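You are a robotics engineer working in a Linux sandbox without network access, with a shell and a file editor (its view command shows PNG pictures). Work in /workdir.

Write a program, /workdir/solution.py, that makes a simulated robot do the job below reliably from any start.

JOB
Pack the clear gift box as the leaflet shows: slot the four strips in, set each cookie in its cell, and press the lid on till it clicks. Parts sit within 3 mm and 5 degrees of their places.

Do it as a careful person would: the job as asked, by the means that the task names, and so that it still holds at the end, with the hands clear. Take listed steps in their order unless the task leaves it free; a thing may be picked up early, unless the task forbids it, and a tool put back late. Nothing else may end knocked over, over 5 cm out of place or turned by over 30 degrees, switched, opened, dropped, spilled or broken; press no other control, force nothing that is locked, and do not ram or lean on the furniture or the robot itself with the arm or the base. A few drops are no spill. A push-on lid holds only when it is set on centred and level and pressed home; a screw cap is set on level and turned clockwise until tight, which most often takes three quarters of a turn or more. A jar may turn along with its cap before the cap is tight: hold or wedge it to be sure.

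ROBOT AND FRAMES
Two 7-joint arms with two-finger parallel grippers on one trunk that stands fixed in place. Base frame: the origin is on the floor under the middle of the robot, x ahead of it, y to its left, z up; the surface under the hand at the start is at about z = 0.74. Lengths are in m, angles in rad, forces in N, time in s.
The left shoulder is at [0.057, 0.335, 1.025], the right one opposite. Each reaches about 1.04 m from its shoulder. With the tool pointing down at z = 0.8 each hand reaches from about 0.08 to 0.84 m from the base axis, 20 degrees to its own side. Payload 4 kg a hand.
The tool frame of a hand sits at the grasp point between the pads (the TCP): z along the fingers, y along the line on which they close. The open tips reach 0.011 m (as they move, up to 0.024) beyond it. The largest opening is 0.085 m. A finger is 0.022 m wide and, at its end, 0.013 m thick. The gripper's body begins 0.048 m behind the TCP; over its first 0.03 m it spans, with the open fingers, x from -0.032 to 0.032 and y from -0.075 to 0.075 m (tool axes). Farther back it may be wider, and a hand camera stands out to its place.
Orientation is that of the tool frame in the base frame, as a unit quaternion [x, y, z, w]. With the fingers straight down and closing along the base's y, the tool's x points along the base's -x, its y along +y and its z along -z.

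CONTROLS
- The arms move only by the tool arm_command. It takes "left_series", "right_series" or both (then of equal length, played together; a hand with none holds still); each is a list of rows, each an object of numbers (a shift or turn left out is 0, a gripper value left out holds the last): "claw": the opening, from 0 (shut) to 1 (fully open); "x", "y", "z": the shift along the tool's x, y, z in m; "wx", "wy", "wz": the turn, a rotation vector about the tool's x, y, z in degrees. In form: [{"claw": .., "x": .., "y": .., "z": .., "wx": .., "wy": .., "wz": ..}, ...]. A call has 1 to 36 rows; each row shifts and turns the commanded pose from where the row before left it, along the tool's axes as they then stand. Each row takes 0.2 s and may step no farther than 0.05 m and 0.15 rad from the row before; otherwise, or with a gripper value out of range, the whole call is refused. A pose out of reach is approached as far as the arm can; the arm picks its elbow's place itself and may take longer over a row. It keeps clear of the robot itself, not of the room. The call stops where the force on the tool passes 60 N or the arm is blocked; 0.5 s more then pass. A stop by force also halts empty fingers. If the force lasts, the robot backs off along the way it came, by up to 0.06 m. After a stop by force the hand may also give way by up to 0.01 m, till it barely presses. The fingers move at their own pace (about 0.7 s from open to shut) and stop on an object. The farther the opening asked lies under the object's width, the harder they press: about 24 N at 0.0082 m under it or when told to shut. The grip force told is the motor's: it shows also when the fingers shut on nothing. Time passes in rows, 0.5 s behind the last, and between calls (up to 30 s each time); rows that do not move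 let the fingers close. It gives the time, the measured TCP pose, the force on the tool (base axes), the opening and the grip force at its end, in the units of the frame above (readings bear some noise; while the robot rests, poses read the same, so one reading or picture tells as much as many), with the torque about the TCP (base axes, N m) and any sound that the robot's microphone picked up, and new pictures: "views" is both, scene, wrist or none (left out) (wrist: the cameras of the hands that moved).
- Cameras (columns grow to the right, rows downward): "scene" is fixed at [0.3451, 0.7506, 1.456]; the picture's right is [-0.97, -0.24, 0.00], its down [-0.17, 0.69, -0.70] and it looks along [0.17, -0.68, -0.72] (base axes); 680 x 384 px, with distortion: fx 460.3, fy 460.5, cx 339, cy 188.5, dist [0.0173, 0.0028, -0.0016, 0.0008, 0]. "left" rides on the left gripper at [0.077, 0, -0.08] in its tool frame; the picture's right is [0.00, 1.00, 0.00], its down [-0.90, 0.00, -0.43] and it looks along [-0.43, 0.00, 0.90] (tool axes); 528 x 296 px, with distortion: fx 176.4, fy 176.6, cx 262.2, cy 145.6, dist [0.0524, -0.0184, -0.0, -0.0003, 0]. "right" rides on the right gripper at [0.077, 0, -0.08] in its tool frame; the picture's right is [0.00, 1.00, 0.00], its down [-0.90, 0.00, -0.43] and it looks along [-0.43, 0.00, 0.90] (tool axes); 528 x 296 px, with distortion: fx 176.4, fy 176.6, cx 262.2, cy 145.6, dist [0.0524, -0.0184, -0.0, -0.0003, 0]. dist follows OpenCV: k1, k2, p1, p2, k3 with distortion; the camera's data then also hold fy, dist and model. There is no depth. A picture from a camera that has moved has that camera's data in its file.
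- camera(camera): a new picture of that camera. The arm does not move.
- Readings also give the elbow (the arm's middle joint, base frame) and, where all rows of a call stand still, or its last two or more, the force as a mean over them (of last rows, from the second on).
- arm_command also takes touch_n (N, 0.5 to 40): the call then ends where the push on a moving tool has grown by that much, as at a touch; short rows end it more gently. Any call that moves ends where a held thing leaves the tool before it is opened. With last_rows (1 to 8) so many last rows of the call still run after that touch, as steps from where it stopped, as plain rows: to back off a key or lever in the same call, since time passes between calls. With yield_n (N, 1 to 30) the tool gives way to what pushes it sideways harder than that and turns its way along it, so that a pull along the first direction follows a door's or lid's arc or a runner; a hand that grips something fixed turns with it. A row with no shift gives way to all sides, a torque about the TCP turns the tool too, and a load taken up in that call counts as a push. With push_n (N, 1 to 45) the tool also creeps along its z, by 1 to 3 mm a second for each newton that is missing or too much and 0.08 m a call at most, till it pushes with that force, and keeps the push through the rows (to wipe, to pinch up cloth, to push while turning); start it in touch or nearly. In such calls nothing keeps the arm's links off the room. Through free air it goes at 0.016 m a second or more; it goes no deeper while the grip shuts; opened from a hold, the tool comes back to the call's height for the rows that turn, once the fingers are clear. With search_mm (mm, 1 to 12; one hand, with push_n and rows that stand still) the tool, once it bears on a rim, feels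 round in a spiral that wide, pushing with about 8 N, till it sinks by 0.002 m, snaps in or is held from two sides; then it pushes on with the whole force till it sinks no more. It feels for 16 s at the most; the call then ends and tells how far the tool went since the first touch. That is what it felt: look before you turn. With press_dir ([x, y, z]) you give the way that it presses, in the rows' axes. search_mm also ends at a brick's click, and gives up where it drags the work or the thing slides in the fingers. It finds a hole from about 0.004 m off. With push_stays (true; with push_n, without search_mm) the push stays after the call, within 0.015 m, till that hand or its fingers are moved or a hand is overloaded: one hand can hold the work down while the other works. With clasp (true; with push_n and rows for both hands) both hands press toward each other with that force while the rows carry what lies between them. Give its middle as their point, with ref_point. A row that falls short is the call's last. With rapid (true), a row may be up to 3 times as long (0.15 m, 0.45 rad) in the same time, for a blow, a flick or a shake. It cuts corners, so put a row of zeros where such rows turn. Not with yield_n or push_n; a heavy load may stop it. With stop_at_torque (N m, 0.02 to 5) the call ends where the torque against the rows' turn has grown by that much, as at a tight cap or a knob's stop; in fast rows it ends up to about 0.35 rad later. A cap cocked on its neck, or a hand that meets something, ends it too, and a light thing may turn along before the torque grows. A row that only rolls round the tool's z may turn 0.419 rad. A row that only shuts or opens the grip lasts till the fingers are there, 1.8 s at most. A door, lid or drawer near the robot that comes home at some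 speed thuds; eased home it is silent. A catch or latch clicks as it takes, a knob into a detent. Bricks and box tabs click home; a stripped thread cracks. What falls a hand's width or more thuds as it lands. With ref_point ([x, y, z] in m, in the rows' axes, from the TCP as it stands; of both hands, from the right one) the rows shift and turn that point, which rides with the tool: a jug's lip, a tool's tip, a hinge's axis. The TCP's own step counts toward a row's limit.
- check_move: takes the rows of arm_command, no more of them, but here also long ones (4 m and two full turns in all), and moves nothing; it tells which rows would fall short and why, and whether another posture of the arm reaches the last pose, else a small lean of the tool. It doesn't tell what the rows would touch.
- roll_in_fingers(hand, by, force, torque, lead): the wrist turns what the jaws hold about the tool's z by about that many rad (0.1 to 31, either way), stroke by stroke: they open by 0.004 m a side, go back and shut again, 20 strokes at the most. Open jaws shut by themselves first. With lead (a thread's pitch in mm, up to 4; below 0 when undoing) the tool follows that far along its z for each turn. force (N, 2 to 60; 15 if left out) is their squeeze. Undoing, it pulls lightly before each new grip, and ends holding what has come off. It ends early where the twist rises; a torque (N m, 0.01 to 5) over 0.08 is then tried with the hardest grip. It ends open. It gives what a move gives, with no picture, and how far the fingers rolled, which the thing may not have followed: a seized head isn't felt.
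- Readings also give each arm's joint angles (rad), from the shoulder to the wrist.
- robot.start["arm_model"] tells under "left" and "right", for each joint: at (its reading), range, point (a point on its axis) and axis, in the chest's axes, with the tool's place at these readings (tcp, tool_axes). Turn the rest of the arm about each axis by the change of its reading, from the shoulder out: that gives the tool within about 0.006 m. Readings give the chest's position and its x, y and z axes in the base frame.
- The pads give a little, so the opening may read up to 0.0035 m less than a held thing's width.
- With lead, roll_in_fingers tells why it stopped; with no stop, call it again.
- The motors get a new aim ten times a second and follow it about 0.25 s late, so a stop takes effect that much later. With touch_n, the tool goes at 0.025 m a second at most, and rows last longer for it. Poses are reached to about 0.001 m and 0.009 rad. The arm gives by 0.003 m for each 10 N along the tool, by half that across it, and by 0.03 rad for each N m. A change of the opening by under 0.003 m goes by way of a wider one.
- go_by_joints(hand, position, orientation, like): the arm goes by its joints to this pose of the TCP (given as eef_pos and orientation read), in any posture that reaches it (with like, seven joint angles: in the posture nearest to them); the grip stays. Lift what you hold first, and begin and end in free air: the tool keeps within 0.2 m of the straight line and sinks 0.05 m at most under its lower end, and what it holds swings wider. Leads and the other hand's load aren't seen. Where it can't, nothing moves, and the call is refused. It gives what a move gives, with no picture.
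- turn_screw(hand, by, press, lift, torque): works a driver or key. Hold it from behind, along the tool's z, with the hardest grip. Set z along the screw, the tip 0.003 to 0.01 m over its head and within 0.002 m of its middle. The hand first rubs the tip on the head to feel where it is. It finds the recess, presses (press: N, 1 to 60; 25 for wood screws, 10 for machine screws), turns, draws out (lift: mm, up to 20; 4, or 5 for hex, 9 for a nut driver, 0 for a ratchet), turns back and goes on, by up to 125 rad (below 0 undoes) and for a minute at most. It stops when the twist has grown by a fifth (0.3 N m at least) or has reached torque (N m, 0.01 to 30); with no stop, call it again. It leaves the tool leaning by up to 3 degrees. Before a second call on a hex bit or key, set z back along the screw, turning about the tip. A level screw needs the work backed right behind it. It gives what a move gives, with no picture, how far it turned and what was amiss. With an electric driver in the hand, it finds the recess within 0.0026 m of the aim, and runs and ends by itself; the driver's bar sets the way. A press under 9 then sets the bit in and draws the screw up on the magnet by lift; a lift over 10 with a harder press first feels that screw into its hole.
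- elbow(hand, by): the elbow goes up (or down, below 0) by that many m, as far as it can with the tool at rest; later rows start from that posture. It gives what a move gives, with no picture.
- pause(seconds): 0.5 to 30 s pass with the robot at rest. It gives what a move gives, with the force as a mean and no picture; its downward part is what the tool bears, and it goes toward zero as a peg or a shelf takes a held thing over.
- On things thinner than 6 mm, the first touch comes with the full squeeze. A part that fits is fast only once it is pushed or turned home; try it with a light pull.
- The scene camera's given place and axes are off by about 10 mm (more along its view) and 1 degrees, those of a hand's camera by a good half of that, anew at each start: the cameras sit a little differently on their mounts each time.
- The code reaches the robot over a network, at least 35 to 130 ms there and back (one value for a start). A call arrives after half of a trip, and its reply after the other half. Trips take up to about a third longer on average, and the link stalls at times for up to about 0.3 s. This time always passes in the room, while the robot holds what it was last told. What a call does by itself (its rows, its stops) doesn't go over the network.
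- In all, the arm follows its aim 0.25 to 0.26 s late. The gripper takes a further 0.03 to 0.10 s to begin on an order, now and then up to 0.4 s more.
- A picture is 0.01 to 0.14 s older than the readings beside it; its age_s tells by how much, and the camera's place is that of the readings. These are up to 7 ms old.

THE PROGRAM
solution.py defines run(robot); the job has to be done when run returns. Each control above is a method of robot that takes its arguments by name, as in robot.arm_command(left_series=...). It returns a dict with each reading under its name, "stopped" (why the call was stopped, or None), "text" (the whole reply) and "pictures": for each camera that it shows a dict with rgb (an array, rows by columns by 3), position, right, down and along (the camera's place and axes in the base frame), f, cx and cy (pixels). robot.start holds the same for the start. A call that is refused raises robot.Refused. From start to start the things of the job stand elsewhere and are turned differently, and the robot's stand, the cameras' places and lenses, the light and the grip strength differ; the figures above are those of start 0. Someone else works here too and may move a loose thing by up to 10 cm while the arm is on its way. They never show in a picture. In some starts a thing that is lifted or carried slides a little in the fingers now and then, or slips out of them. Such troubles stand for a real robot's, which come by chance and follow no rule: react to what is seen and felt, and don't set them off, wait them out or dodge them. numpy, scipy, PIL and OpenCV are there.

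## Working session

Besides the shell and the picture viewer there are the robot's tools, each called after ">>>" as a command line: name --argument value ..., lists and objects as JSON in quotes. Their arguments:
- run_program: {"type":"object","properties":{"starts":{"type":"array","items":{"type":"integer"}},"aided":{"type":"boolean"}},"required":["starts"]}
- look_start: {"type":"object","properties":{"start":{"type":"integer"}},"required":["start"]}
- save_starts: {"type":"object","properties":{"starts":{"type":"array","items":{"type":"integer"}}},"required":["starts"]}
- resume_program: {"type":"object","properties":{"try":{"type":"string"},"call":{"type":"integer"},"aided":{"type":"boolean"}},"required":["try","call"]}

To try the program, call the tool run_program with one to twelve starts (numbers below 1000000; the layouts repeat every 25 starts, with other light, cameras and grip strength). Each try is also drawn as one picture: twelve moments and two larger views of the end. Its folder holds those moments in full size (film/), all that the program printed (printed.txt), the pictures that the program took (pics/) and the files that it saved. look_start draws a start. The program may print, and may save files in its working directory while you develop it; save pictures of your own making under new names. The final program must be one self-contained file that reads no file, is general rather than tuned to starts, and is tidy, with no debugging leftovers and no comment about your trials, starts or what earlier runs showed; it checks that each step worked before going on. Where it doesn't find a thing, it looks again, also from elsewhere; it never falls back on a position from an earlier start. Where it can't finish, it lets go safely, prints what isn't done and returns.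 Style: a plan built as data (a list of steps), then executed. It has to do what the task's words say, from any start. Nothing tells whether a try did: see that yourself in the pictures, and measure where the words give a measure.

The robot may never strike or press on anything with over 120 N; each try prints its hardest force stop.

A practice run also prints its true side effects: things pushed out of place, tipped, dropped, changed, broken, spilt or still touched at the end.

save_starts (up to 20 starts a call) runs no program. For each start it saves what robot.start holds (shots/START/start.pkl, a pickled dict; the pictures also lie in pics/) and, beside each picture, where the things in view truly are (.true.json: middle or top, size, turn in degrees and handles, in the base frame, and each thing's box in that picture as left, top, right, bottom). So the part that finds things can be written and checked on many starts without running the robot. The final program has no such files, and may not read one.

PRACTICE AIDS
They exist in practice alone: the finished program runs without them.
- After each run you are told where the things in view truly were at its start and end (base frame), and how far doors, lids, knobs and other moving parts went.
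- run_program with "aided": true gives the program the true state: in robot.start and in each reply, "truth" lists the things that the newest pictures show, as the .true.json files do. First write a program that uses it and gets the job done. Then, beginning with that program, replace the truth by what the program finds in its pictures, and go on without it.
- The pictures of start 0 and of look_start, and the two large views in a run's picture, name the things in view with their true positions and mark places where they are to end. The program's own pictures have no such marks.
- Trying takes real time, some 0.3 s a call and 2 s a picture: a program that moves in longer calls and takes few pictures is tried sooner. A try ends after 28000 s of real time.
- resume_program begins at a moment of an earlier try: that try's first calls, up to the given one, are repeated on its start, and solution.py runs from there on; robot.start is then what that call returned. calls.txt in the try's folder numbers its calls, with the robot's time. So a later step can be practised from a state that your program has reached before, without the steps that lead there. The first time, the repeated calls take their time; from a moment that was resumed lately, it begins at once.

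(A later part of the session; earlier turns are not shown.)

```bash
cd /workdir/dev; cat src/a_core.py
```

```text
"""Pack the clear gift box: slot in four strips, set nine cookies, press on the lid.

A pose is [x, y, z, yaw, pitch, roll] in metres and radians.  For a hand, zero angles mean fingers
straight down with the camera behind them (toward -x); positive pitch points the fingers forward.
"""
from dataclasses import dataclass
from itertools import cycle, product
from typing import Callable

import cv2
import numpy as np
from scipy.ndimage import map_coordinates
from scipy.optimize import least_squares
from scipy.spatial.transform import Rotation

MM = 0.001
DEG = np.pi / 180
QUARTER = np.pi / 2
TABLE = 0.74

# The robot.
TOOL_AXES = np.diag([-1.0, 1.0, -1.0])
CAMERA_PLACE = np.array([-77, 0, 80]) * MM
CAMERA_TILT = 25.5 * DEG
CAMERA_AXES = np.array([[0, np.cos(CAMERA_TILT), np.sin(CAMERA_TILT)],
                        [1, 0, 0],
                        [0, np.sin(CAMERA_TILT), -np.cos(CAMERA_TILT)]])
SHOULDER = np.array([0.06, 0.335, 1.025])
ARM_REACH = (0.255, 0.722)
WRIST_TO_TCP = 0.3095
WRIST_TURN = (5 * DEG, 285 * DEG)
POSTURE = [-0.4, 0.55, -0.7, 1.4, 0.35, 1.4, 1.1]
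WIDEST = 85 * MM
TRAVEL = TABLE + 95 * MM


class Setback(Exception):
    """A step did not come off and has to be begun afresh."""


# ---------------------------------------------------------------- poses

def pose_of(x=0.0, y=0.0, z=0.0, yaw=0.0, pitch=0.0, roll=0.0):
    return np.array([x, y, z, yaw, pitch, roll], float)


def axes_of(pose):
    return Rotation.from_euler("ZYX", pose[3:6] * [1, -1, 1]).as_matrix()


def nearest_angle(angle, near, period=2 * np.pi):
    return angle + period * np.round((near - angle) / period)


def pose_from(place, axes, near_yaw=0.0):
    yaw, pitch, roll = Rotation.from_matrix(axes).as_euler("ZYX")
    return np.r_[place, nearest_angle(yaw, near_yaw), -pitch, roll]


def carry(pose, points):
    """Points given in a body's frame, in the frame in which its pose is given."""
    return pose[:3] + np.asarray(points) @ axes_of(pose).T


def local(pose, points):
    return (np.asarray(points) - pose[:3]) @ axes_of(pose)


def compose(first, second):
    return pose_from(carry(first, second[:3]), axes_of(first) @ axes_of(second), first[3] + second[3])


def inverse(pose):
    return pose_from(local(pose, np.zeros(3)), axes_of(pose).T, -pose[3])


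def at_height(pose, z):
    return np.r_[pose[:2], z, pose[3:]]


def levelled(pose):
    return pose_of(*pose[:4])


def apart(first, second):
    return float(np.hypot(*(first[:2] - second[:2])))


def block(*spans):
    """The corners of a block from its spans in x, y and z."""
    return np.array(list(product(*spans)), float)


def lathe(*profile):
    """The corners of a round body from its radii and heights in millimetres."""
    turns = np.linspace(0, 2 * np.pi, 36, endpoint=False)
    return np.array([(radius * np.cos(turn), radius * np.sin(turn), z) for radius, z in profile for turn in turns]) * MM


def fingertip(opening):
    """How far the fingertips reach beyond the TCP at an opening."""
    return np.sqrt((57 * MM) ** 2 - (opening / 2 - 6.5 * MM) ** 2) - 32.9 * MM


# ---------------------------------------------------------------- pictures

class View:
    """A picture of a hand's camera, and the geometry that ties it to the room."""

    def __init__(self, picture, tool, opening, mount):
        self.rgb = cv2.GaussianBlur(np.float32(picture["rgb"]), (0, 0), 0.6)
        self.focal = np.array([picture["f"], picture.get("fy", picture["f"])])
        self.middle = np.array([picture["cx"], picture["cy"]])
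        self.distortion = np.array(picture.get("dist", np.zeros(5)))
        self.tool, self.opening = tool, opening
        self.remount(mount)
        self.clear = self.beside_fingers()

    def remount(self, mount):
        """Place the camera; mount is its shift and turn from the nominal seat on the hand."""
        self.mount = mount
        self.eye = carry(self.tool, CAMERA_PLACE + mount[:3])
        self.axes = axes_of(self.tool) @ Rotation.from_rotvec(mount[3:]).as_matrix() @ CAMERA_AXES

    def slopes(self, points):
        seen = (points - self.eye) @ self.axes
        return seen[..., :2] / np.maximum(seen[..., 2:], 1e-3)

    def pixels(self, points):
        x, y = np.moveaxis(np.clip(self.slopes(points), -1.8, 1.8), -1, 0)
        k1, k2, p1, p2, k3 = self.distortion
        r2 = np.minimum(x * x + y * y, 3.3)
        gain = 1 + r2 * (k1 + r2 * (k2 + r2 * k3))
        bent = [x * gain + 2 * p1 * x * y + p2 * (r2 + 2 * x * x),
                y * gain + 2 * p2 * x * y + p1 * (r2 + 2 * y * y)]
        return np.stack(bent, -1) * self.focal + self.middle

    def beside_fingers(self):
        """A mask of the pixels that the hand's own fingers leave free."""
        mask = np.ones(self.rgb.shape[:2], np.float32)
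        inner, tip = self.opening / 2, -fingertip(self.opening)
        parts = [((-12, 12), (0, 14), (0, 40)), ((-14, 14), (1, 19), (36, 62)), ((-13, 13), (10, 33), (45, 62)),
                 ((-18, 18), (1 - 0.4 * inner / MM, 24), (62, 85)), ((-11, 11), (24, 62), (63, 85))]
        for part, side in product(parts, (1, -1)):
            corners = (block(*part) * MM + [0, inner, tip]) * [1, side, 1]
            hull = cv2.convexHull(np.int32(np.round(self.pixels(carry(self.tool, corners)))))
            cv2.fillConvexPoly(mask, hull, 0)
        mask[:2] = mask[-2:] = mask[:, :2] = mask[:, -2:] = 0
        return mask

    def colours(self, pixels):
        """The colours at pixels, and whether each lies in the free part of the picture."""
        where = [pixels[..., 1], pixels[..., 0]]
        rgb = [map_coordinates(self.rgb[..., k], where, order=1, mode="nearest") for k in range(3)]
        return np.stack(rgb, -1), map_coordinates(self.clear, where, order=0) > 0.5

    def chart(self, pose, half, step):
        """The picture laid on the x-y plane of a pose: colours, free mask and the grid's points."""
        ticks = np.arange(-round(half / step), round(half / step) + 1) * step
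        x, y = np.meshgrid(ticks, ticks, indexing="ij")
        points = carry(pose, np.dstack([x, y, 0 * x]))
        pixels = np.float32(self.pixels(points))
        rgb = cv2.remap(self.rgb, pixels, None, cv2.INTER_LINEAR, borderMode=cv2.BORDER_REPLICATE)
        return rgb, cv2.remap(self.clear, pixels, None, cv2.INTER_NEAREST) > 0.5, points


@dataclass
class Shape:
    """A convex thing: its corners, how its edge stands out, and which of its outline is usable."""
    corners: np.ndarray
    contrast: Callable
    usable: Callable = None


def outline(view, shape, pose):
    """Points of the body along its outline in a view, their pixels and outward normals."""
    slopes = view.slopes(carry(pose, shape.corners))
    ring = cv2.convexHull(np.float32(slopes), returnPoints=False).ravel()
    ring = np.r_[ring, ring[0]]
    run = np.r_[0, np.cumsum(np.linalg.norm(np.diff(slopes[ring], axis=0), axis=1))] * view.focal[0]
    stations = np.linspace(0, run[-1], int(np.clip(run[-1] / 2, 24, 400)), endpoint=False) + 0.5
    points, ahead = (np.stack([np.interp(at, run, axis) for axis in shape.corners[ring].T], -1)
                     for at in (stations, stations + 0.1))
    pixels = view.pixels(carry(pose, points))
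    along = view.pixels(carry(pose, ahead)) - pixels
    normals = along[:, ::-1] * [1, -1] / (np.linalg.norm(along, axis=1, keepdims=True) + 1e-12)
    keep = view.colours(pixels)[1]
    if shape.usable:
        keep &= shape.usable(points, local(pose, view.eye))
    return points[keep], pixels[keep], normals[keep]


def find_edges(view, shape, pose, reach):
    """Search up to reach pixels across the expected outline for the thing's edge."""
    points, pixels, normals = outline(view, shape, pose)
    steps = np.arange(-reach - 1, reach + 1.1, 0.25)
    colours, free = view.colours(pixels[:, None] + steps[:, None] * normals[:, None])
    strength = shape.contrast(colours[:, :-8], colours[:, 8:]) * (free[:, :-8] & free[:, 8:])
    steps, best = steps[4:-4], strength.argmax(1)
    peak = strength.max(1, keepdims=True)
    weights = np.maximum(strength - 0.6 * peak, 0) * (abs(steps - steps[best, None]) < 2) + 1e-12
    edges = pixels + (weights @ steps / weights.sum(1))[:, None] * normals
    found = (peak[:, 0] > 1) & (best > 0) & (best < len(steps) - 1)
    return points[found], edges[found], normals[found], len(points)


def fit(views, shapes, guess, spread, reaches=(8, 4, 2.5)):
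    """Fit a pose to the edges of a thing's shapes; gives it and the share of their outline that agrees.

    spread says how far the pose may be from the guess, in the thing's own axes (0: not at all).
    With six more numbers in it, the views' camera mount is fitted as well.
    """
    spread = np.array(spread, float)
    loose, mount, pairs = spread > 0, views[0].mount, list(product(views, shapes))

    def pose_at(scaled):
        change = np.zeros(len(spread))
        change[loose] = scaled * spread[loose]
        if len(change) > 6:
            for view in views:
                view.remount(mount + change[6:])
        return compose(guess, change[:6])

    def misses(scaled):
        pose = pose_at(scaled)
        return np.concatenate([((view.pixels(carry(pose, points)) - edges) * normals).sum(1)
                               for (view, _), (points, edges, normals, _) in zip(pairs, seen)])

    scaled = np.zeros(loose.sum())
    for reach in reaches:
        seen = [find_edges(view, shape, pose_at(scaled), reach) for view, shape in pairs]
        scaled = least_squares(lambda s: np.r_[misses(s), 0.3 * s], scaled, f_scale=0.5,
                               loss="soft_l1" if reach > 4 else "cauchy").x
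    expected = max(sum(item[3] for item in seen), 20)
    return pose_at(scaled), (abs(misses(scaled)) < 1).sum() / expected


# ---------------------------------------------------------------- hands

def row_between(before, after):
    shift = local(before, after[:3]) @ TOOL_AXES
    turn = Rotation.from_matrix(axes_of(before).T @ axes_of(after)).as_rotvec() @ TOOL_AXES
    return dict(zip(("x", "y", "z", "wx", "wy", "wz"), np.r_[shift, turn / DEG].tolist()))


def subdivide(corners, step):
    """The poses along straight lines through some corners, a row apart."""
    poses = [corners[0]]
    for corner in corners[1:]:
        change = corner - poses[-1]
        count = max(np.linalg.norm(change[:3]) / step, np.hypot(change[3], np.hypot(*change[4:])) / 0.131, 1e-9)
        poses += list(np.linspace(poses[-1], corner, int(np.ceil(count)) + 1)[1:])
    return poses


@dataclass
class Load:
    """What a hand carries, its pose in the hand, and the hand's pose for setting it back."""
    name: str
    width: float
    held: np.ndarray
    source: np.ndarray


class Hand:
    """One arm: its readings, its moves and its camera."""

    def __init__(self, robot, name):
        self.robot, self.name = robot, name
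        self.side = 1 if name == "left" else -1
        self.shoulder = SHOULDER * [1, self.side, 1]
        self.mount = np.zeros(6)
        self.level = 0.0
        self.biases = []
        self.load = None
        self.read(robot.start, 0.0)
        self.aim = self.pose.copy()

    def read(self, reply, near_yaw):
        place = np.array(reply[self.name + "_eef_pos"]) - [0, 0, self.level]
        axes = Rotation.from_quat(reply[self.name + "_orientation"]).as_matrix() @ TOOL_AXES
        self.pose = pose_from(place, axes, near_yaw)
        self.opening = reply[self.name + "_grip_width"]
        self.force = np.array(reply[self.name + "_wrist_force"])  # DEV
        self.stopped = reply["stopped"]
        self.heard = reply.get("heard") or ""

    def bearing(self, place):
        return np.arctan2(*(place[:2] - self.shoulder[:2])[::-1])

    def turn(self, pose):
        """How far the wrist is turned from the end of its range toward the other end."""
        return self.side * (pose[3] - self.bearing(pose))

    def overreach(self, pose):
        """How much too far from the shoulder the wrist is at a pose; below 0, how much too near."""
        distance = np.linalg.norm(carry(pose, [0, 0, WRIST_TO_TCP]) - self.shoulder)
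        return distance - np.clip(distance, *ARM_REACH)

    def reaches(self, pose):
        return not self.overreach(pose) and WRIST_TURN[0] <= self.turn(pose) <= WRIST_TURN[1]

    def leaning(self, pose):
        """A pose with the hand leant over as far as the reach demands, up to ten degrees."""
        away = self.bearing(pose) - pose[3]
        for _ in range(50):
            pose = pose + np.sign(self.overreach(pose)) * 0.2 * DEG * pose_of(pitch=np.cos(away), roll=np.sin(away))
        return pose

    def within_reach(self, pose):
        """A pose shifted level, toward the shoulder or away from it, as far as the reach demands."""
        away = self.bearing(carry(pose, [0, 0, WRIST_TO_TCP]))
        while self.overreach(pose):
            pose = pose - np.sign(self.overreach(pose)) * MM * pose_of(np.cos(away), np.sin(away))
        return pose

    def yaws(self, place, yaw, period):
        """The yaws alike to one, by a period, that the wrist can take at a place; nearest first."""
        alike = nearest_angle(yaw, self.pose[3], period) + period * np.arange(-48, 49)
        turns = self.side * (alike - self.bearing(place))
        alike = alike[(turns >= WRIST_TURN[0]) & (turns <= WRIST_TURN[1])]
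        return sorted(alike, key=lambda angle: abs(angle - self.pose[3]))

    def facing(self, pose):
        """The pose of a thing whose two ends are alike, turned as suits the wrist best."""
        return compose(pose, pose_of(yaw=self.yaws(pose, pose[3], np.pi)[0] - pose[3]))

    def viewpoint(self, spot, height, yaw, pitch=0.0, roll=0.0):
        """The pose with the camera at a height over a spot, or as near to it as the reach allows."""
        pose = pose_of(*spot[:2], TABLE + height, yaw, pitch, roll)
        return self.within_reach(np.r_[carry(pose, -CAMERA_PLACE), pose[3:]])

    def command(self, rows, near_yaw, **options):
        self.read(self.robot.arm_command(**{self.name + "_series": rows}, **options), near_yaw)

    def move(self, *targets, opening=None, step=0.04, **options):
        """Go through poses in straight lines, easing out at the end; True unless the arm was stopped."""
        poses = subdivide([self.aim, *targets], step)
        poses[1:-1] = [self.within_reach(pose) if pose[2] > TRAVEL - 6 * MM else pose for pose in poses[1:-1]]
        poses = subdivide(poses, 1.2 * step)
        last = poses[-1] - poses[-2]
        tail = min(3 * MM / (np.linalg.norm(last[:3]) + 1e-9), 0.5)
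        poses[-1:] = np.linspace(poses[-1] - tail * last, poses[-1], 7)
        rows = [row_between(before, after) for before, after in zip(poses, poses[1:])]
        if opening is not None:
            rows[0]["claw"] = float(opening / WIDEST)
        for first in range(0, len(rows), 36):
            self.command(rows[first:first + 36], poses[first:first + 37][-1][3], **options)
            if self.stopped:
                break
        self.follow(np.array(poses))
        return not self.stopped

    def follow(self, path):
        """Keep track of the pose that the arm aims at, from which the next rows will count."""
        if self.stopped and "row's line" in self.stopped:
            path = np.linspace(path[:-1], path[1:], 30).reshape(-1, 6)
            self.aim = path[np.linalg.norm(path[:, :3] - self.pose[:3], axis=1).argmin()]
        elif self.stopped or np.linalg.norm((self.pose - path[-1])[:3]) > 8 * MM:
            self.aim = self.pose.copy()
        else:
            self.aim = path[-1] + (self.pose - path[-1]) * [0.4, 0.4, 0.4, 0.12, 0.12, 0.12]

    def go(self, *targets, **options):
        for way in (targets, targets[-1:]):
            if not self.move(*way, **options):
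                raise Setback(f"the {self.name} arm was stopped: {self.stopped}")
            if np.linalg.norm((self.pose - targets[-1])[:3]) < 4 * MM:
                return
            print("DEV short", np.round((self.pose - targets[-1])[:3] * 1000, 1))
        raise Setback(f"the {self.name} arm fell short")

    def travel(self, target, **options):
        """Go to a pose by way of the height at which the fingers clear everything."""
        stops = [at_height(self.aim, TRAVEL)] if self.aim[2] < TRAVEL - 5 * MM else []
        stops += [at_height(target, TRAVEL)] if target[2] < TRAVEL - 5 * MM else []
        self.go(*map(self.leaning, stops), target, **options)

    def rise(self):
        if self.aim[2] < TRAVEL - 5 * MM:
            self.go(self.leaning(at_height(self.aim, TRAVEL)), step=0.02)

    def lower(self, pose, z, touch, step=1.5 * MM):
        """Go down over a pose to a height, stopping at a touch; gives how far above it the hand ends."""
        if not self.move(at_height(pose, z), step=step, touch_n=touch) and "row's line" not in self.stopped:
            raise Setback(f"the {self.name} arm was stopped: {self.stopped}")
        return self.pose[2] - z

    def grip(self, opening):
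        self.command([{"claw": float(opening / WIDEST)}], self.pose[3])

    def holds(self):
        return self.load is not None and abs(self.opening - self.load.width) < min(self.load.width / 2, 5 * MM)

    def check_load(self):
        if not self.holds():
            raise Setback(f"the {self.load.name} is not between the fingers")

    def close_on(self, name, pose, width):
        self.grip(0)
        print("DEV grip", name, f(compose(inverse(self.aim), pose)), self.opening, self.force)
        self.load = Load(name, width, compose(inverse(self.aim), pose), self.aim.copy())
        self.check_load()

    def take(self, name, pose, width, grasp):
        """Come down on a thing at a pose, close the fingers on it and lift it."""
        if self.lower(grasp, grasp[2], touch=3, step=4 * MM) > 5 * MM:
            raise Setback(f"the fingers met something beside the {name}")
        self.close_on(name, pose, width)
        self.rise()

    def drag(self, top, way, opening, slant=0.0):
        """Lay the fingertips on a thing's top and slide it along a way; at a slant only their rear edge bears."""
        heading = np.arctan2(way[1], way[0])
        yaw = self.yaws(top, heading + QUARTER, np.pi)[0]
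        start = compose(pose_of(*top[:3], yaw, roll=slant * np.sin(heading - yaw)), pose_of(z=fingertip(opening)))
        self.travel(self.leaning(at_height(start, start[2] + 12 * MM)), opening=opening)
        start = self.leaning(start)
        gap = self.lower(start, start[2] - 6 * MM, touch=2, step=MM) - 6 * MM
        print("DEV slide", f(np.r_[way[:2], np.zeros(4)])[:2], round(gap * 1000, 1), self.stopped is not None)
        if self.stopped and gap < 4 * MM + 13 * MM * slant:
            pressed = self.aim - pose_of(z=0.8 * MM)
            self.go(pressed, pressed + pose_of(*way[:2]), step=MM)
        self.go(self.aim + pose_of(z=6 * MM), step=2 * MM)

    def release(self, opening):
        self.load = None
        self.grip(opening)
        self.rise()

    def put_back(self):
        """Set the load down where it was taken from."""
        source = self.load.source
        for _ in range(3):
            self.travel(self.leaning(at_height(source, source[2] + 30 * MM)))
            if self.lower(source, source[2] - 2 * MM, touch=4, step=3 * MM) < 9 * MM:
                break
        self.release(self.opening + 12 * MM)

    def back_off(self):
        """After a setback: get clear, with open fingers unless they still carry their load."""
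        if not self.holds():
            self.release(min(self.opening + 10 * MM, WIDEST))
        self.rise()

    def look(self):
        picture = self.robot.camera(camera=self.name)["pictures"][self.name]
        given = np.array([picture["right"], picture["down"], picture["along"]]).T
        tool = pose_from(self.pose[:3], given @ CAMERA_AXES.T, self.pose[3])
        self.biases.append(picture["position"] - carry(tool, CAMERA_PLACE) - [0, 0, self.level])
        tool[:3] += (self.biases[-1] - np.mean(self.biases, axis=0)) / 2
        return View(picture, tool, self.opening, self.mount)

    def look_down(self, spot, height, opening=WIDEST):
        """A view from straight above a spot, with the least turn of the wrist that gets there."""
        poses = [self.viewpoint(spot, height, yaw, pitch * DEG)
                 for pitch in (-10, -20, -30) for yaw in self.yaws(spot, self.pose[3], 15 * DEG)]
        poses = [pose for pose in poses if self.reaches(pose)]
        self.travel(min(poses, key=lambda pose: round(apart(carry(pose, CAMERA_PLACE), spot), 3)),
                    opening=None if self.load else opening)
        return self.look()

    def take_posture(self):
        pose = pose_of(0.52, self.side * 0.33, 1.0, self.side * QUARTER, -15 * DEG)
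        turned = Rotation.from_matrix(axes_of(pose) @ TOOL_AXES).as_quat()
        self.read(self.robot.go_by_joints(hand=self.name, position=pose[:3].tolist(),
                                          orientation=turned.tolist(), like=POSTURE), pose[3])
        self.aim = self.pose.copy()

    def park(self):
        pose = pose_of(0.36, self.side * 0.49 + 0.03, 1.0, self.side * QUARTER)
        if apart(self.pose, pose) > 0.02:
            self.travel(pose)
```

```bash
cd /workdir/dev; cat src/b_box.py src/c_strips.py
```

```text
# ---------------------------------------------------------------- the box

FLOOR = TABLE + 4 * MM
FLOOR_HALF = 77.2 * MM
RIM = TABLE + 36 * MM
GROOVE = 26.6 * MM
CELL = 53.3 * MM


def floor_edge(points, eye):
    """The floor's edge shows between the ribs, and only from inside its wall."""
    size = abs(points[:, :2])
    along = size.min(1)
    facing = (np.sign(points[:, :2]) * eye[:2])[np.arange(len(points)), size.argmax(1)]
    return (abs(along - GROOVE) > 13 * MM) & (along < 69 * MM) & (facing < 64 * MM)


def white_on_table(inside, outside):
    return (inside - outside)[..., 0] / 14 * (outside[..., 1] > 0.3 * inside[..., 1]) * (inside[..., 2] > 0.7 * inside[..., 0])


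BOX = Shape(block((-FLOOR_HALF, FLOOR_HALF), (-FLOOR_HALF, FLOOR_HALF), (0,)), white_on_table, floor_edge)


def along_line(chart, offset, step):
    """At each point of a chart, its mean along a line that passes at an offset in x or in y."""
    length, axis = round(0.14 / step), abs(offset[:2]).argmax()
    return cv2.blur(np.roll(chart, -round(offset[axis] / step), axis), (length, 2) if axis == 0 else (2, length))


def spot_box(view, around, near_yaw, strips, half=0.3):
    """The pose at which a square of the floor's size is whiter than all round it, and red at its strips."""
    step, best = 2.5 * MM, (0.0, None)
    margin = round((FLOOR_HALF + 13 * MM) / step)
    for yaw in near_yaw + np.arange(-45, 45, 3) * DEG:
        rgb, free, points = view.chart(pose_of(*around[:2], FLOOR, yaw), half, step)
        white, sides = np.log(rgb.min(2) + 20), []
        for axis, sign in product((0, 1), (1, -1)):
            rise = np.clip(np.roll(white, sign * 8, axis) - white, -0.3, 0.3) * free
            sides.append(along_line(rise, sign * margin * step * np.eye(2)[axis], step))
        score = np.maximum(np.min(sides, 0) + np.mean(sides, 0), 0)
        if strips:
            rgb, free, _ = view.chart(pose_of(*around[:2], FLOOR + 18 * MM, yaw), half, step)
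            red = np.clip(redness(rgb), 0, 0.25) * free
            score += len(strips) * np.min([along_line(red, strip.corners.mean(0), step) for strip in strips], 0)
        score = score[margin:-margin, margin:-margin]
        index = np.unravel_index(score.argmax(), score.shape)
        if score[index] > best[0]:
            best = score[index], pose_of(*points[margin:, margin:][index], yaw)
    if best[1] is None:
        return None
    pose, agreement = fit([view], [BOX, *strips], best[1], [0.01, 0.01, 0.01, 0.1, 0, 0])
    print("DEV spot", round(best[0], 2), round(agreement, 2))
    return at_height(pose, FLOOR) if agreement > 0.6 else None


def in_box(box, places, margin=10 * MM):
    return abs(local(box, places)[..., :2]).max(-1) < FLOOR_HALF + margin


def fit_box(view, guess, strips):
    """The box's pose by its floor, with the strips that are in it as a guide; None if they disagree."""
    pose, agreement = fit([view], [BOX, *strips], guess, [0.01, 0.01, 0, 0.1, 0, 0])
    pose, floor_agreement = fit([view], [BOX], pose, [0.003, 0.003, 0, 0.02, 0, 0], (2.5,))
    print("DEV box", np.round((pose - guess)[:4] * 1000, 1), round(agreement, 2), round(floor_agreement, 2))
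    return pose if agreement > 0.65 else None


def calibrate(hand, box):
    """Find how the camera sits on the hand from views of the box's floor; False if they disagree."""
    views = []
    for turn, height, pitch, roll in [(20, 0.21, 5, 0), (60, 0.17, -22, 0), (100, 0.17, 0, 22),
                                      (130, 0.25, 5, 0), (160, 0.17, -10, -22), (200, 0.17, 8, 0),
                                      (240, 0.21, -22, 0)]:
        yaw = hand.bearing(box) + hand.side * turn * DEG
        spot = carry(pose_of(*box[:3], yaw), [-0.015 - 0.001 * max(pitch + 22, 0), 0, 0])
        hand.travel(hand.viewpoint(spot, height, yaw, pitch * DEG, roll * DEG))
        views.append(hand.look())
    box, agreement = fit(views, [BOX], box, [0.02, 0.02, 0.002, 0.1, 0, 0] + [0.01] * 3 + [0.015] * 3,
                         reaches=(45, 30, 18, 9, 4, 2.5))
    print("DEV calib", hand.name, (box * 1000).round(1), (views[0].mount * 1000).round(1), round(agreement, 2))
    if agreement < 0.85:
        return False
    hand.mount = views[0].mount
    hand.level += box[2] - FLOOR
    hand.pose[2] -= box[2] - FLOOR
    hand.aim[2] -= box[2] - FLOOR
    return True


# ---------------------------------------------------------------- strips

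STRIP_HALF = 77 * MM
STRIP_WIDTH = 3 * MM
STRIP_HEIGHT = 24 * MM
RACK_TOP = TABLE + 32 * MM
STRIP_TOP = FLOOR + STRIP_HEIGHT
STRIP_HELD = pose_of(z=-9 * MM)
STRIP_OPENING = 20 * MM


def crimson(rgb):
    return rgb[..., 0] - 2 * rgb[..., 1] + rgb[..., 2]


def redness(rgb):
    return crimson(rgb) / (rgb.sum(-1) + 30)


def red_on_other(inside, outside):
    return (crimson(inside) - crimson(outside)) / 9 * (redness(inside) > 0.08)


def pink_on_other(inside, outside):
    return (crimson(inside) - crimson(outside)) / 4 * (redness(inside) > 0)


def top_edge(points, eye):
    return points[:, 2] > STRIP_HEIGHT - 0.1 * MM


STRIP = Shape(block((-STRIP_HALF, STRIP_HALF), (-1.5 * MM, 1.5 * MM), (-STRIP_HEIGHT, 0)), red_on_other)


def groove(turn, side):
    """Where the middle of a strip's top belongs in the box."""
    return compose(pose_of(yaw=turn), pose_of(0, side * GROOVE, STRIP_HEIGHT))


def slotted(turn, side):
    """A strip as a part of the box; its top edge shows even through the lid."""
    return Shape(carry(groove(turn, side), STRIP.corners), pink_on_other, top_edge)


def spot_strip(view, box, half=0.25):
    """The rough pose of the reddest ridge of a strip's length outside the box; None if there is none."""
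    best = (0.1, None)
    for yaw in np.arange(0, 180, 3) * DEG:
        rgb, free, points = view.chart(pose_of(*view.eye[:2], RACK_TOP - 6 * MM, yaw), half, 2 * MM)
        red = np.minimum(redness(rgb), 0.3) * free * ~in_box(box, points, 25 * MM)
        red = cv2.blur(cv2.dilate(red, np.ones((1, 2))), (1, 24))
        ridge = red - np.maximum(np.minimum(np.roll(red, 5, 1), np.roll(red, -5, 1)), 0)
        score = np.min([np.roll(ridge, shift, 0) for shift in (-24, 0, 24)], axis=0)[36:-36]
        index = np.unravel_index(score.argmax(), score.shape)
        if score[index] > best[0]:
            best = score[index], pose_of(*points[36:][index], yaw)
    return best[1]


def red_bars(view, around, widest=0.04, half=0.2):
    """Rough poses of the red things of a strip's length that stand in a view."""
    rgb, free, points = view.chart(pose_of(*around[:2], RACK_TOP - STRIP_HEIGHT / 2), half, MM)
    red = cv2.morphologyEx(np.uint8((redness(rgb) > 0.2) & free), cv2.MORPH_CLOSE, np.ones((7, 7)))
    _, labels, stats, _ = cv2.connectedComponentsWithStats(red)
    bars = []
    for label in np.flatnonzero(stats[:, cv2.CC_STAT_AREA] > 300):
        spots = points[labels == label][:, :2]
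        axes = np.linalg.eigh(np.cov(spots.T))[1]
        low, high = np.percentile(spots @ axes, [0.5, 99.5], axis=0)
        width, length = high - low
        if label and 0.13 < length < 0.19 and width < widest:
            bars.append(pose_of(*axes @ (low + high) / 2, RACK_TOP, np.arctan2(axes[1, 1], axes[0, 1])))
    return bars


def notches_up(view, strip):
    """Whether a strip, seen aslant, has its two notches in its upper edge; None if that is unclear."""
    gaps = []
    for depth in (3 * MM, STRIP_HEIGHT - 3 * MM):
        face = np.sign(local(strip, view.eye)[1]) * (1.5 * MM if depth > STRIP_HEIGHT / 2 else -1.5 * MM)
        along = np.arange(-10, 10.1, 0.5) * MM
        points = [[(side * GROOVE + x, face, -depth) for x in along] for side in (1, -1)]
        red = redness(view.colours(view.pixels(carry(strip, points)))[0])
        gaps.append((np.median(red, 1) - red[:, abs(along) < 4 * MM].min(1)).mean())
    return gaps[0] > gaps[1] if abs(gaps[0] - gaps[1]) > 0.05 else None


# ---------------------------------------------------------------- a fallen strip

SLAB = Shape(block((-STRIP_HALF, STRIP_HALF), (-STRIP_HEIGHT / 2, STRIP_HEIGHT / 2), (-1.5 * MM, 1.5 * MM)), red_on_other)
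SLAB_OPENING = 30 * MM
EXCHANGE = pose_of(0.54, 0.1, 0.88, 240 * DEG, 30 * DEG)


def on_edge(slab, side):
    """The pose of a fallen strip with the edge on one side taken as its top."""
    return compose(slab, pose_of(0, side * STRIP_HEIGHT / 2, roll=-side * QUARTER))


def upright(slab):
    return abs(slab[5]) > 70 * DEG


def fallen_strip(views, box):
    """The pose of the face of a strip that is neither in the box nor in the rack; None if there is none."""
    starts = [pose_of(z=-depth, roll=roll * DEG) for depth in (8 * MM, 26 * MM) for roll in (-45, 0, 45, 90)]
    for view in views:
        for bar in red_bars(view, view.eye, widest=0.06):
            if in_box(box, bar[:3]):
                continue
            fits = [fit(views, [SLAB], bar + start, [0.01, 0.01, 0.01, 0.1, 0.1, 0.5], (10, 5, 2.5)) for start in starts]
            slab, agreement = max(fits, key=lambda item: item[1])
            slab[5] = nearest_angle(slab[5], 0, np.pi)
            print("DEV bar", f(slab), round(agreement, 2))
            if agreement > 0.5 and not (upright(slab) and abs(slab[2] + STRIP_HEIGHT / 2 - RACK_TOP) < 5 * MM):
                return slab
    return None


def hindered_side(view, slab, box):
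    """The side on which a fallen strip leans or leaves no room for a finger; 0 if it lies flat and free."""
    rgb, _, points = view.chart(levelled(slab), 32 * MM, 2 * MM)
    blocked = (redness(rgb) > (0.18 if slab[2] > TABLE + 12 * MM else -0.03)) | in_box(box, points, 6 * MM)
    right, left = blocked[9:24, :9].mean(), blocked[9:24, -9:].mean()
    print("DEV room", np.round([right, left], 2))
    if abs(slab[5]) > 25 * DEG:
        return np.sign(left - right + np.sin(2 * slab[5]))
    return np.sign(left - right) * (max(left, right) > 0.1)
```

```bash
cd /workdir/dev; cat src/d_cookies.py src/e_lid.py src/g_plan.py wrap.py
```

```text
# ---------------------------------------------------------------- cookies

COOKIE_WIDTH = 35 * MM
COOKIE_WAIST = 12.5 * MM
COOKIE_HEIGHT = 26 * MM
COOKIE_FOOT = TABLE + 2 * MM
COOKIE_OPENING = 50 * MM
COOKIE_BOUND = 0.36
SLIDE_OPENING = 12 * MM
PINCH_PITCHES = np.arange(0, -41, -4) * DEG


def yellowness(rgb):
    return ((rgb[..., 0] + rgb[..., 1]) / 2 - rgb[..., 2]) / (rgb.sum(-1) + 30)


def yellow_on_other(inside, outside):
    return (yellowness(inside) - yellowness(outside)) / 0.025


def dark_on_light(inside, outside):
    return (outside - inside)[..., 1] / 8 * (inside[..., 1] < 0.75 * outside[..., 1])


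def light_on_dark(inside, outside):
    return (inside - outside).mean(-1) / 6


def dome(radius, widest=13):
    return lathe((radius, widest), (radius - 0.6, widest + 3), (radius / 2 + 4.5, 21), (7.3, 25), (3, 26))


COOKIES = {"white": Shape(dome(14.7), light_on_dark),
           "yellow": Shape(dome(16.4, 15.5), yellow_on_other),
           "brown": Shape(dome(17.2), dark_on_light)}


def ring(radius, z, count=24):
    turns = np.linspace(0, 2 * np.pi, count, endpoint=False)
    return np.c_[radius * np.cos(turns), radius * np.sin(turns), np.full(count, z)]


def kind_of(view, pose):
    """Which cookie stands at a pose, by the colour of its dome and the mark on its top."""
    flank, free = view.colours(view.pixels(carry(pose, ring(10 * MM, 22 * MM))))
    top = view.colours(view.pixels(carry(pose, np.vstack([ring(r * MM, COOKIE_HEIGHT) for r in (0.5, 2, 3.5)]))))[0]
    flank, light = np.median(flank, axis=0), np.median(view.rgb[..., 1])
    mark = top[:, 1] / (flank[1] + 1)
    if free.mean() < 0.8:
        return None
    if yellowness(flank) > 0.19 and redness(flank) < 0.05 and mark.min() < 0.95:
        return "yellow"
    if flank[1] < 0.5 * light and mark.max() > 2:
        return "brown"
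    if yellowness(flank) < 0.07 and abs(redness(flank)) < 0.04 and flank[1] > 0.8 * light and mark.min() > 0.85:
        return "white"
    return None


def round_things(view, half):
    """Poses near the point under a camera at which something of a cookie's size stands out."""
    step = 2 * MM
    rgb, free, points = view.chart(pose_of(*view.eye[:2], TABLE + 17 * MM), half, step)
    shade = cv2.GaussianBlur(np.log(rgb + 25), (0, 0), 1)
    steps = []
    for way in ring(1, 0, 16)[:, :2]:
        inner, edge, outer = (np.roll(shade, np.int32(np.round(-way * radius * MM / step)), (0, 1)) for radius in (11, 17, 23))
        steps.append(np.maximum(np.linalg.norm(inner - outer, axis=2), np.linalg.norm(inner - edge, axis=2)))
    score = cv2.GaussianBlur(np.sort(steps, axis=0)[1:7].mean(0), (0, 0), 1.5) * free
    peaks = (score == cv2.dilate(score, np.ones((13, 13)))) & (score > 0.06)
    peaks &= np.linalg.norm((points - view.eye)[..., :2], axis=2) < half - 24 * MM
    return [pose_of(*point[:2], COOKIE_FOOT) for point in points[peaks]]


def fit_cookie(view, kind, guess):
    """The pose of a cookie of a kind near a guess, and how well it agrees with the view."""
    shape = COOKIES[kind]
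    _, pixels, normals = outline(view, shape, guess)
    shifts = block(np.arange(-10.5, 11, 1.5), np.arange(-10.5, 11, 1.5), (0,)) * MM
    pixels = pixels + (view.pixels(guess[:3] + shifts) - view.pixels(guess[:3]))[:, None]
    contrast = shape.contrast(view.colours(pixels - normals)[0], view.colours(pixels + normals)[0])
    scores = np.clip(contrast, -1, 3).sum(1) / max(len(normals), 20)
    if scores.max() < 0.6:
        return guess, 0.0
    pose, agreement = fit([view], [shape], guess + pose_of(*shifts[scores.argmax()]), [0.004, 0.004, 0, 0, 0, 0], (3, 2.5))
    return pose, agreement * (kind_of(view, pose) == kind)


def spot_cookies(view, kind, box, half):
    """The cookies of a kind that a view shows outside the box: their poses, and how sure each is."""
    fits = [fit_cookie(view, kind, guess) for guess in round_things(view, half) if not in_box(box, guess[:3])]
    return [(pose, agreement) for pose, agreement in fits if agreement > 0.6 and pose[1] < COOKIE_BOUND]


def pinch_point(pitch):
    """Where a cookie's waist lies in the hand: close to the tips, and to their lower corner."""
    return np.array([-9 * MM * np.sin(pitch), 0, 3 * MM - fingertip(COOKIE_WIDTH)])


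def pinch_pose(place, yaw, pitch, held=None):
    """The hand's pose that brings a cookie's waist to a place."""
    pose = pose_of(*place[:3], yaw, pitch)
    return np.r_[carry(pose, -(pinch_point(pitch) if held is None else held)), pose[3:]]


def pinch_yaws(hand, place, pitch):
    """The yaws with which a hand at a pitch reaches a cookie on the table, and gets there."""
    def reached(yaw):
        return all(hand.reaches(pinch_pose([*place[:2], TABLE + z], yaw, pitch)) for z in (COOKIE_WAIST, 70 * MM))
    return list(filter(reached, hand.yaws(place, 0.0, 7.5 * DEG)))


def least_pitch(hand, *places):
    """The smallest pitch with which a hand has a choice of yaws at all of some places."""
    return next((pitch for pitch in PINCH_PITCHES if all(len(pinch_yaws(hand, place, pitch)) > 4 for place in places)), -np.inf)


def clutter(view, cookie, yaw):
    """How many edges there are where the open fingers would come down beside a cookie."""
    rgb, free, _ = view.chart(pose_of(*cookie[:2], TABLE + 10 * MM, yaw), 44 * MM, 2 * MM)
    shade = np.log(rgb + 25)
    edges = np.hypot(*(np.linalg.norm(np.gradient(shade, axis=axis), axis=2) for axis in (0, 1))) * free
    return np.clip(edges[14:31, np.r_[:11, 34:45]] - 0.04, 0, 0.15).mean()


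def release_pose(box, seat, yaw, pitch, held):
    """The lowest pose over a cell in which the opening fingers stay clear of strips and walls."""
    pose = pinch_pose(seat, yaw, pitch, held)
    tip = -fingertip(COOKIE_WIDTH)
    fingers = carry(pose, block((-11 * MM, 11 * MM), (-35 * MM, 35 * MM), (tip, tip + 10 * MM)))
    inside = abs(local(box, fingers)[:, :2]).max() < FLOOR_HALF - MM
    return at_height(pose, pose[2] + (STRIP_TOP if inside else RIM) + 2 * MM - fingers[:, 2].min())


# ---------------------------------------------------------------- the lid

LID_HALF = 84.5 * MM
LID_TOP = TABLE + 12 * MM
LID_HOME = RIM + 3 * MM
LID_HELD = pose_of(z=-29 * MM)
KNOB_WIDTH = 27 * MM


def grey_on_table(inside, outside):
    return (crimson(inside) - crimson(outside)) / 5 * (redness(inside) < 0.06) * (yellowness(outside) < 0.08)


def lid_edge(points, eye):
    return abs(points[:, :2]).min(1) < LID_HALF - 6 * MM


LID = Shape(block((-LID_HALF, LID_HALF), (-LID_HALF, LID_HALF), (-1.5 * MM, 0)), grey_on_table, lid_edge)
KNOB = Shape(lathe((19, 0), (19, 1.5), (13.5, 27.5), (11.5, 29.5)), yellow_on_other)


def turn_lid(view, pose):
    """The lid's pose with the yaw at which its rim stands out best round the knob, and how well."""
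    along = np.linspace(-70, 70, 15) * MM
    yaws = np.arange(-45, 45, 1.5) * DEG
    sides = [[carry(pose_of(yaw=yaw + side * QUARTER), np.c_[np.full(15, LID_HALF + across), along, np.zeros(15)])
              for across in (-5 * MM, 5 * MM)] for yaw, side in product(yaws, range(4))]
    colours, free = view.colours(view.pixels(carry(pose, np.array(sides))))
    steps = np.clip(grey_on_table(colours[:, 0], colours[:, 1]), -2, 2) / 2 * free.all(1)
    scores = steps.reshape(len(yaws), -1).mean(1)
    best = (np.roll(scores, 1) + scores + np.roll(scores, -1)).argmax()
    return compose(pose, pose_of(yaw=yaws[best])), scores[best]


def spot_lid(view, around, box, half=0.25):
    """The pose of the lid on the table, found by its golden knob; None if it is not in view."""
    rgb, free, points = view.chart(pose_of(*around[:2], LID_TOP + 12 * MM), half, 2 * MM)
    gold = (yellowness(rgb) > 0.17) & free & ~in_box(box, points)
    count, labels, stats, _ = cv2.connectedComponentsWithStats(cv2.morphologyEx(np.uint8(gold), cv2.MORPH_CLOSE, np.ones((3, 3))))
    lids = []
    for label in range(1, count):
        if 120 < stats[label, cv2.CC_STAT_AREA] < 700:
            guess = pose_of(*points[labels == label].mean(0)[:2], LID_TOP)
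            lids.append(turn_lid(view, fit([view], [KNOB], guess, [0.005, 0.005, 0, 0, 0, 0], (5, 2.5))[0]))
    lid, score = max(lids, key=lambda item: item[1], default=(None, 0))
    return lid if score > 0.5 else None


# ---------------------------------------------------------------- the plan

@dataclass
class Step:
    title: str
    action: Callable
    arguments: tuple = ()


STRIPS = [("near strip, notches up", True, QUARTER, 1), ("far strip, notches up", True, QUARTER, -1),
          ("left strip, notches down", False, 0.0, 1), ("right strip, notches down", False, 0.0, -1)]
CELLS = [("white", (0, 0)),
         *(("yellow", cell) for cell in ((1, 0), (0, 1), (-1, 0), (0, -1))),
         *(("brown", cell) for cell in ((1, 1), (-1, 1), (1, -1), (-1, -1)))]
ATTEMPTS = 5

PLAN = [
    Step("bring the arms into posture", Packer.take_postures),
    *(Step(f"measure the {name} camera on the box", Packer.calibrate, (name,)) for name in ("right", "left")),
    *(step for name, up, turn, side in STRIPS for step in (
        Step(f"slot in the {name}", Packer.slot_strip, (up, turn, side)),
        Step(f"press down the {name}", Packer.press_strip, (turn, side)))),
    *(step for kind, cell in CELLS for step in (
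        Step(f"set a {kind} cookie in cell {cell}", Packer.set_cookie, (kind, cell)),
        Step(f"centre the cookie in cell {cell}", Packer.centre_cookies, (1.7 * MM, (kind, cell))))),
    Step("check all cookies", Packer.centre_cookies, (2 * MM, *CELLS)),
    Step("press the lid on", Packer.press_lid),
]


def carry_out(packer, step, failures):
    """Do one step, beginning it afresh after each setback; False if it cannot be done."""
    for attempt in range(ATTEMPTS):
        try:
            if attempt:
                packer.hand.back_off()
            step.action(packer, *step.arguments)
            return True
        except failures as failure:
            print(f"{step.title}: {failure}")
    return False


def run(robot):
    packer, failures, steps = Packer(robot), (Setback, robot.Refused), list(PLAN)
    while steps and carry_out(packer, steps[0], failures):
        print("DEV done", steps[0].title)
        steps.pop(0)
    carry_out(packer, Step("take the hands away", Packer.withdraw), failures)
    print("Not done: " + "; ".join(step.title for step in steps) if steps else "The box is packed and shut.")


# ---- development wrapper: logs every call and view
import pickle as _pickle, traceback as _traceback, builtins as _b
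np.set_printoptions(precision=4, suppress=True, linewidth=200)
_run = run
_VIEWS, _CALLS, _LINES = [], [], []
def print(*a):
    line = " ".join(map(str, a))
    _LINES.append(f"{len(_CALLS):3d} " + line.replace("DEV ", ""))
    if not line.startswith("DEV"):
        _b.print(len(_CALLS), line[:150])
_look = Hand.look
def _logged_look(self):
    view = _look(self)
    rep = _CALLS[-1][2]
    _VIEWS.append(dict(n=len(_CALLS), hand=self.name, tool=view.tool.copy(), opening=view.opening, mount=view.mount.copy(),
                       pic=rep["pictures"][self.name], truth=rep.get("truth"),
                       where=[f.name for f in _traceback.extract_stack()[-6:-1]]))
    return view
Hand.look = _logged_look
class _Robot:
    def __init__(self, robot):
        self._robot, self.start, self.Refused = robot, robot.start, robot.Refused
    def __getattr__(self, name):
        def call(**kw):
            rep = getattr(self._robot, name)(**kw)
            _CALLS.append((name, kw, rep))
            if rep.get("heard"): print("DEV HEARD", rep["heard"])
            return rep
        return call
def run(robot):
    try:
        _run(_Robot(robot))
    finally:
        open("dev.txt", "w").write("\n".join(_LINES) + "\n")
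        _pickle.dump(dict(views=_VIEWS, calls=[(n, k, {a: b for a, b in r.items() if a != "pictures"}) for n, k, r in _CALLS]), open("log.pkl", "wb"))
```

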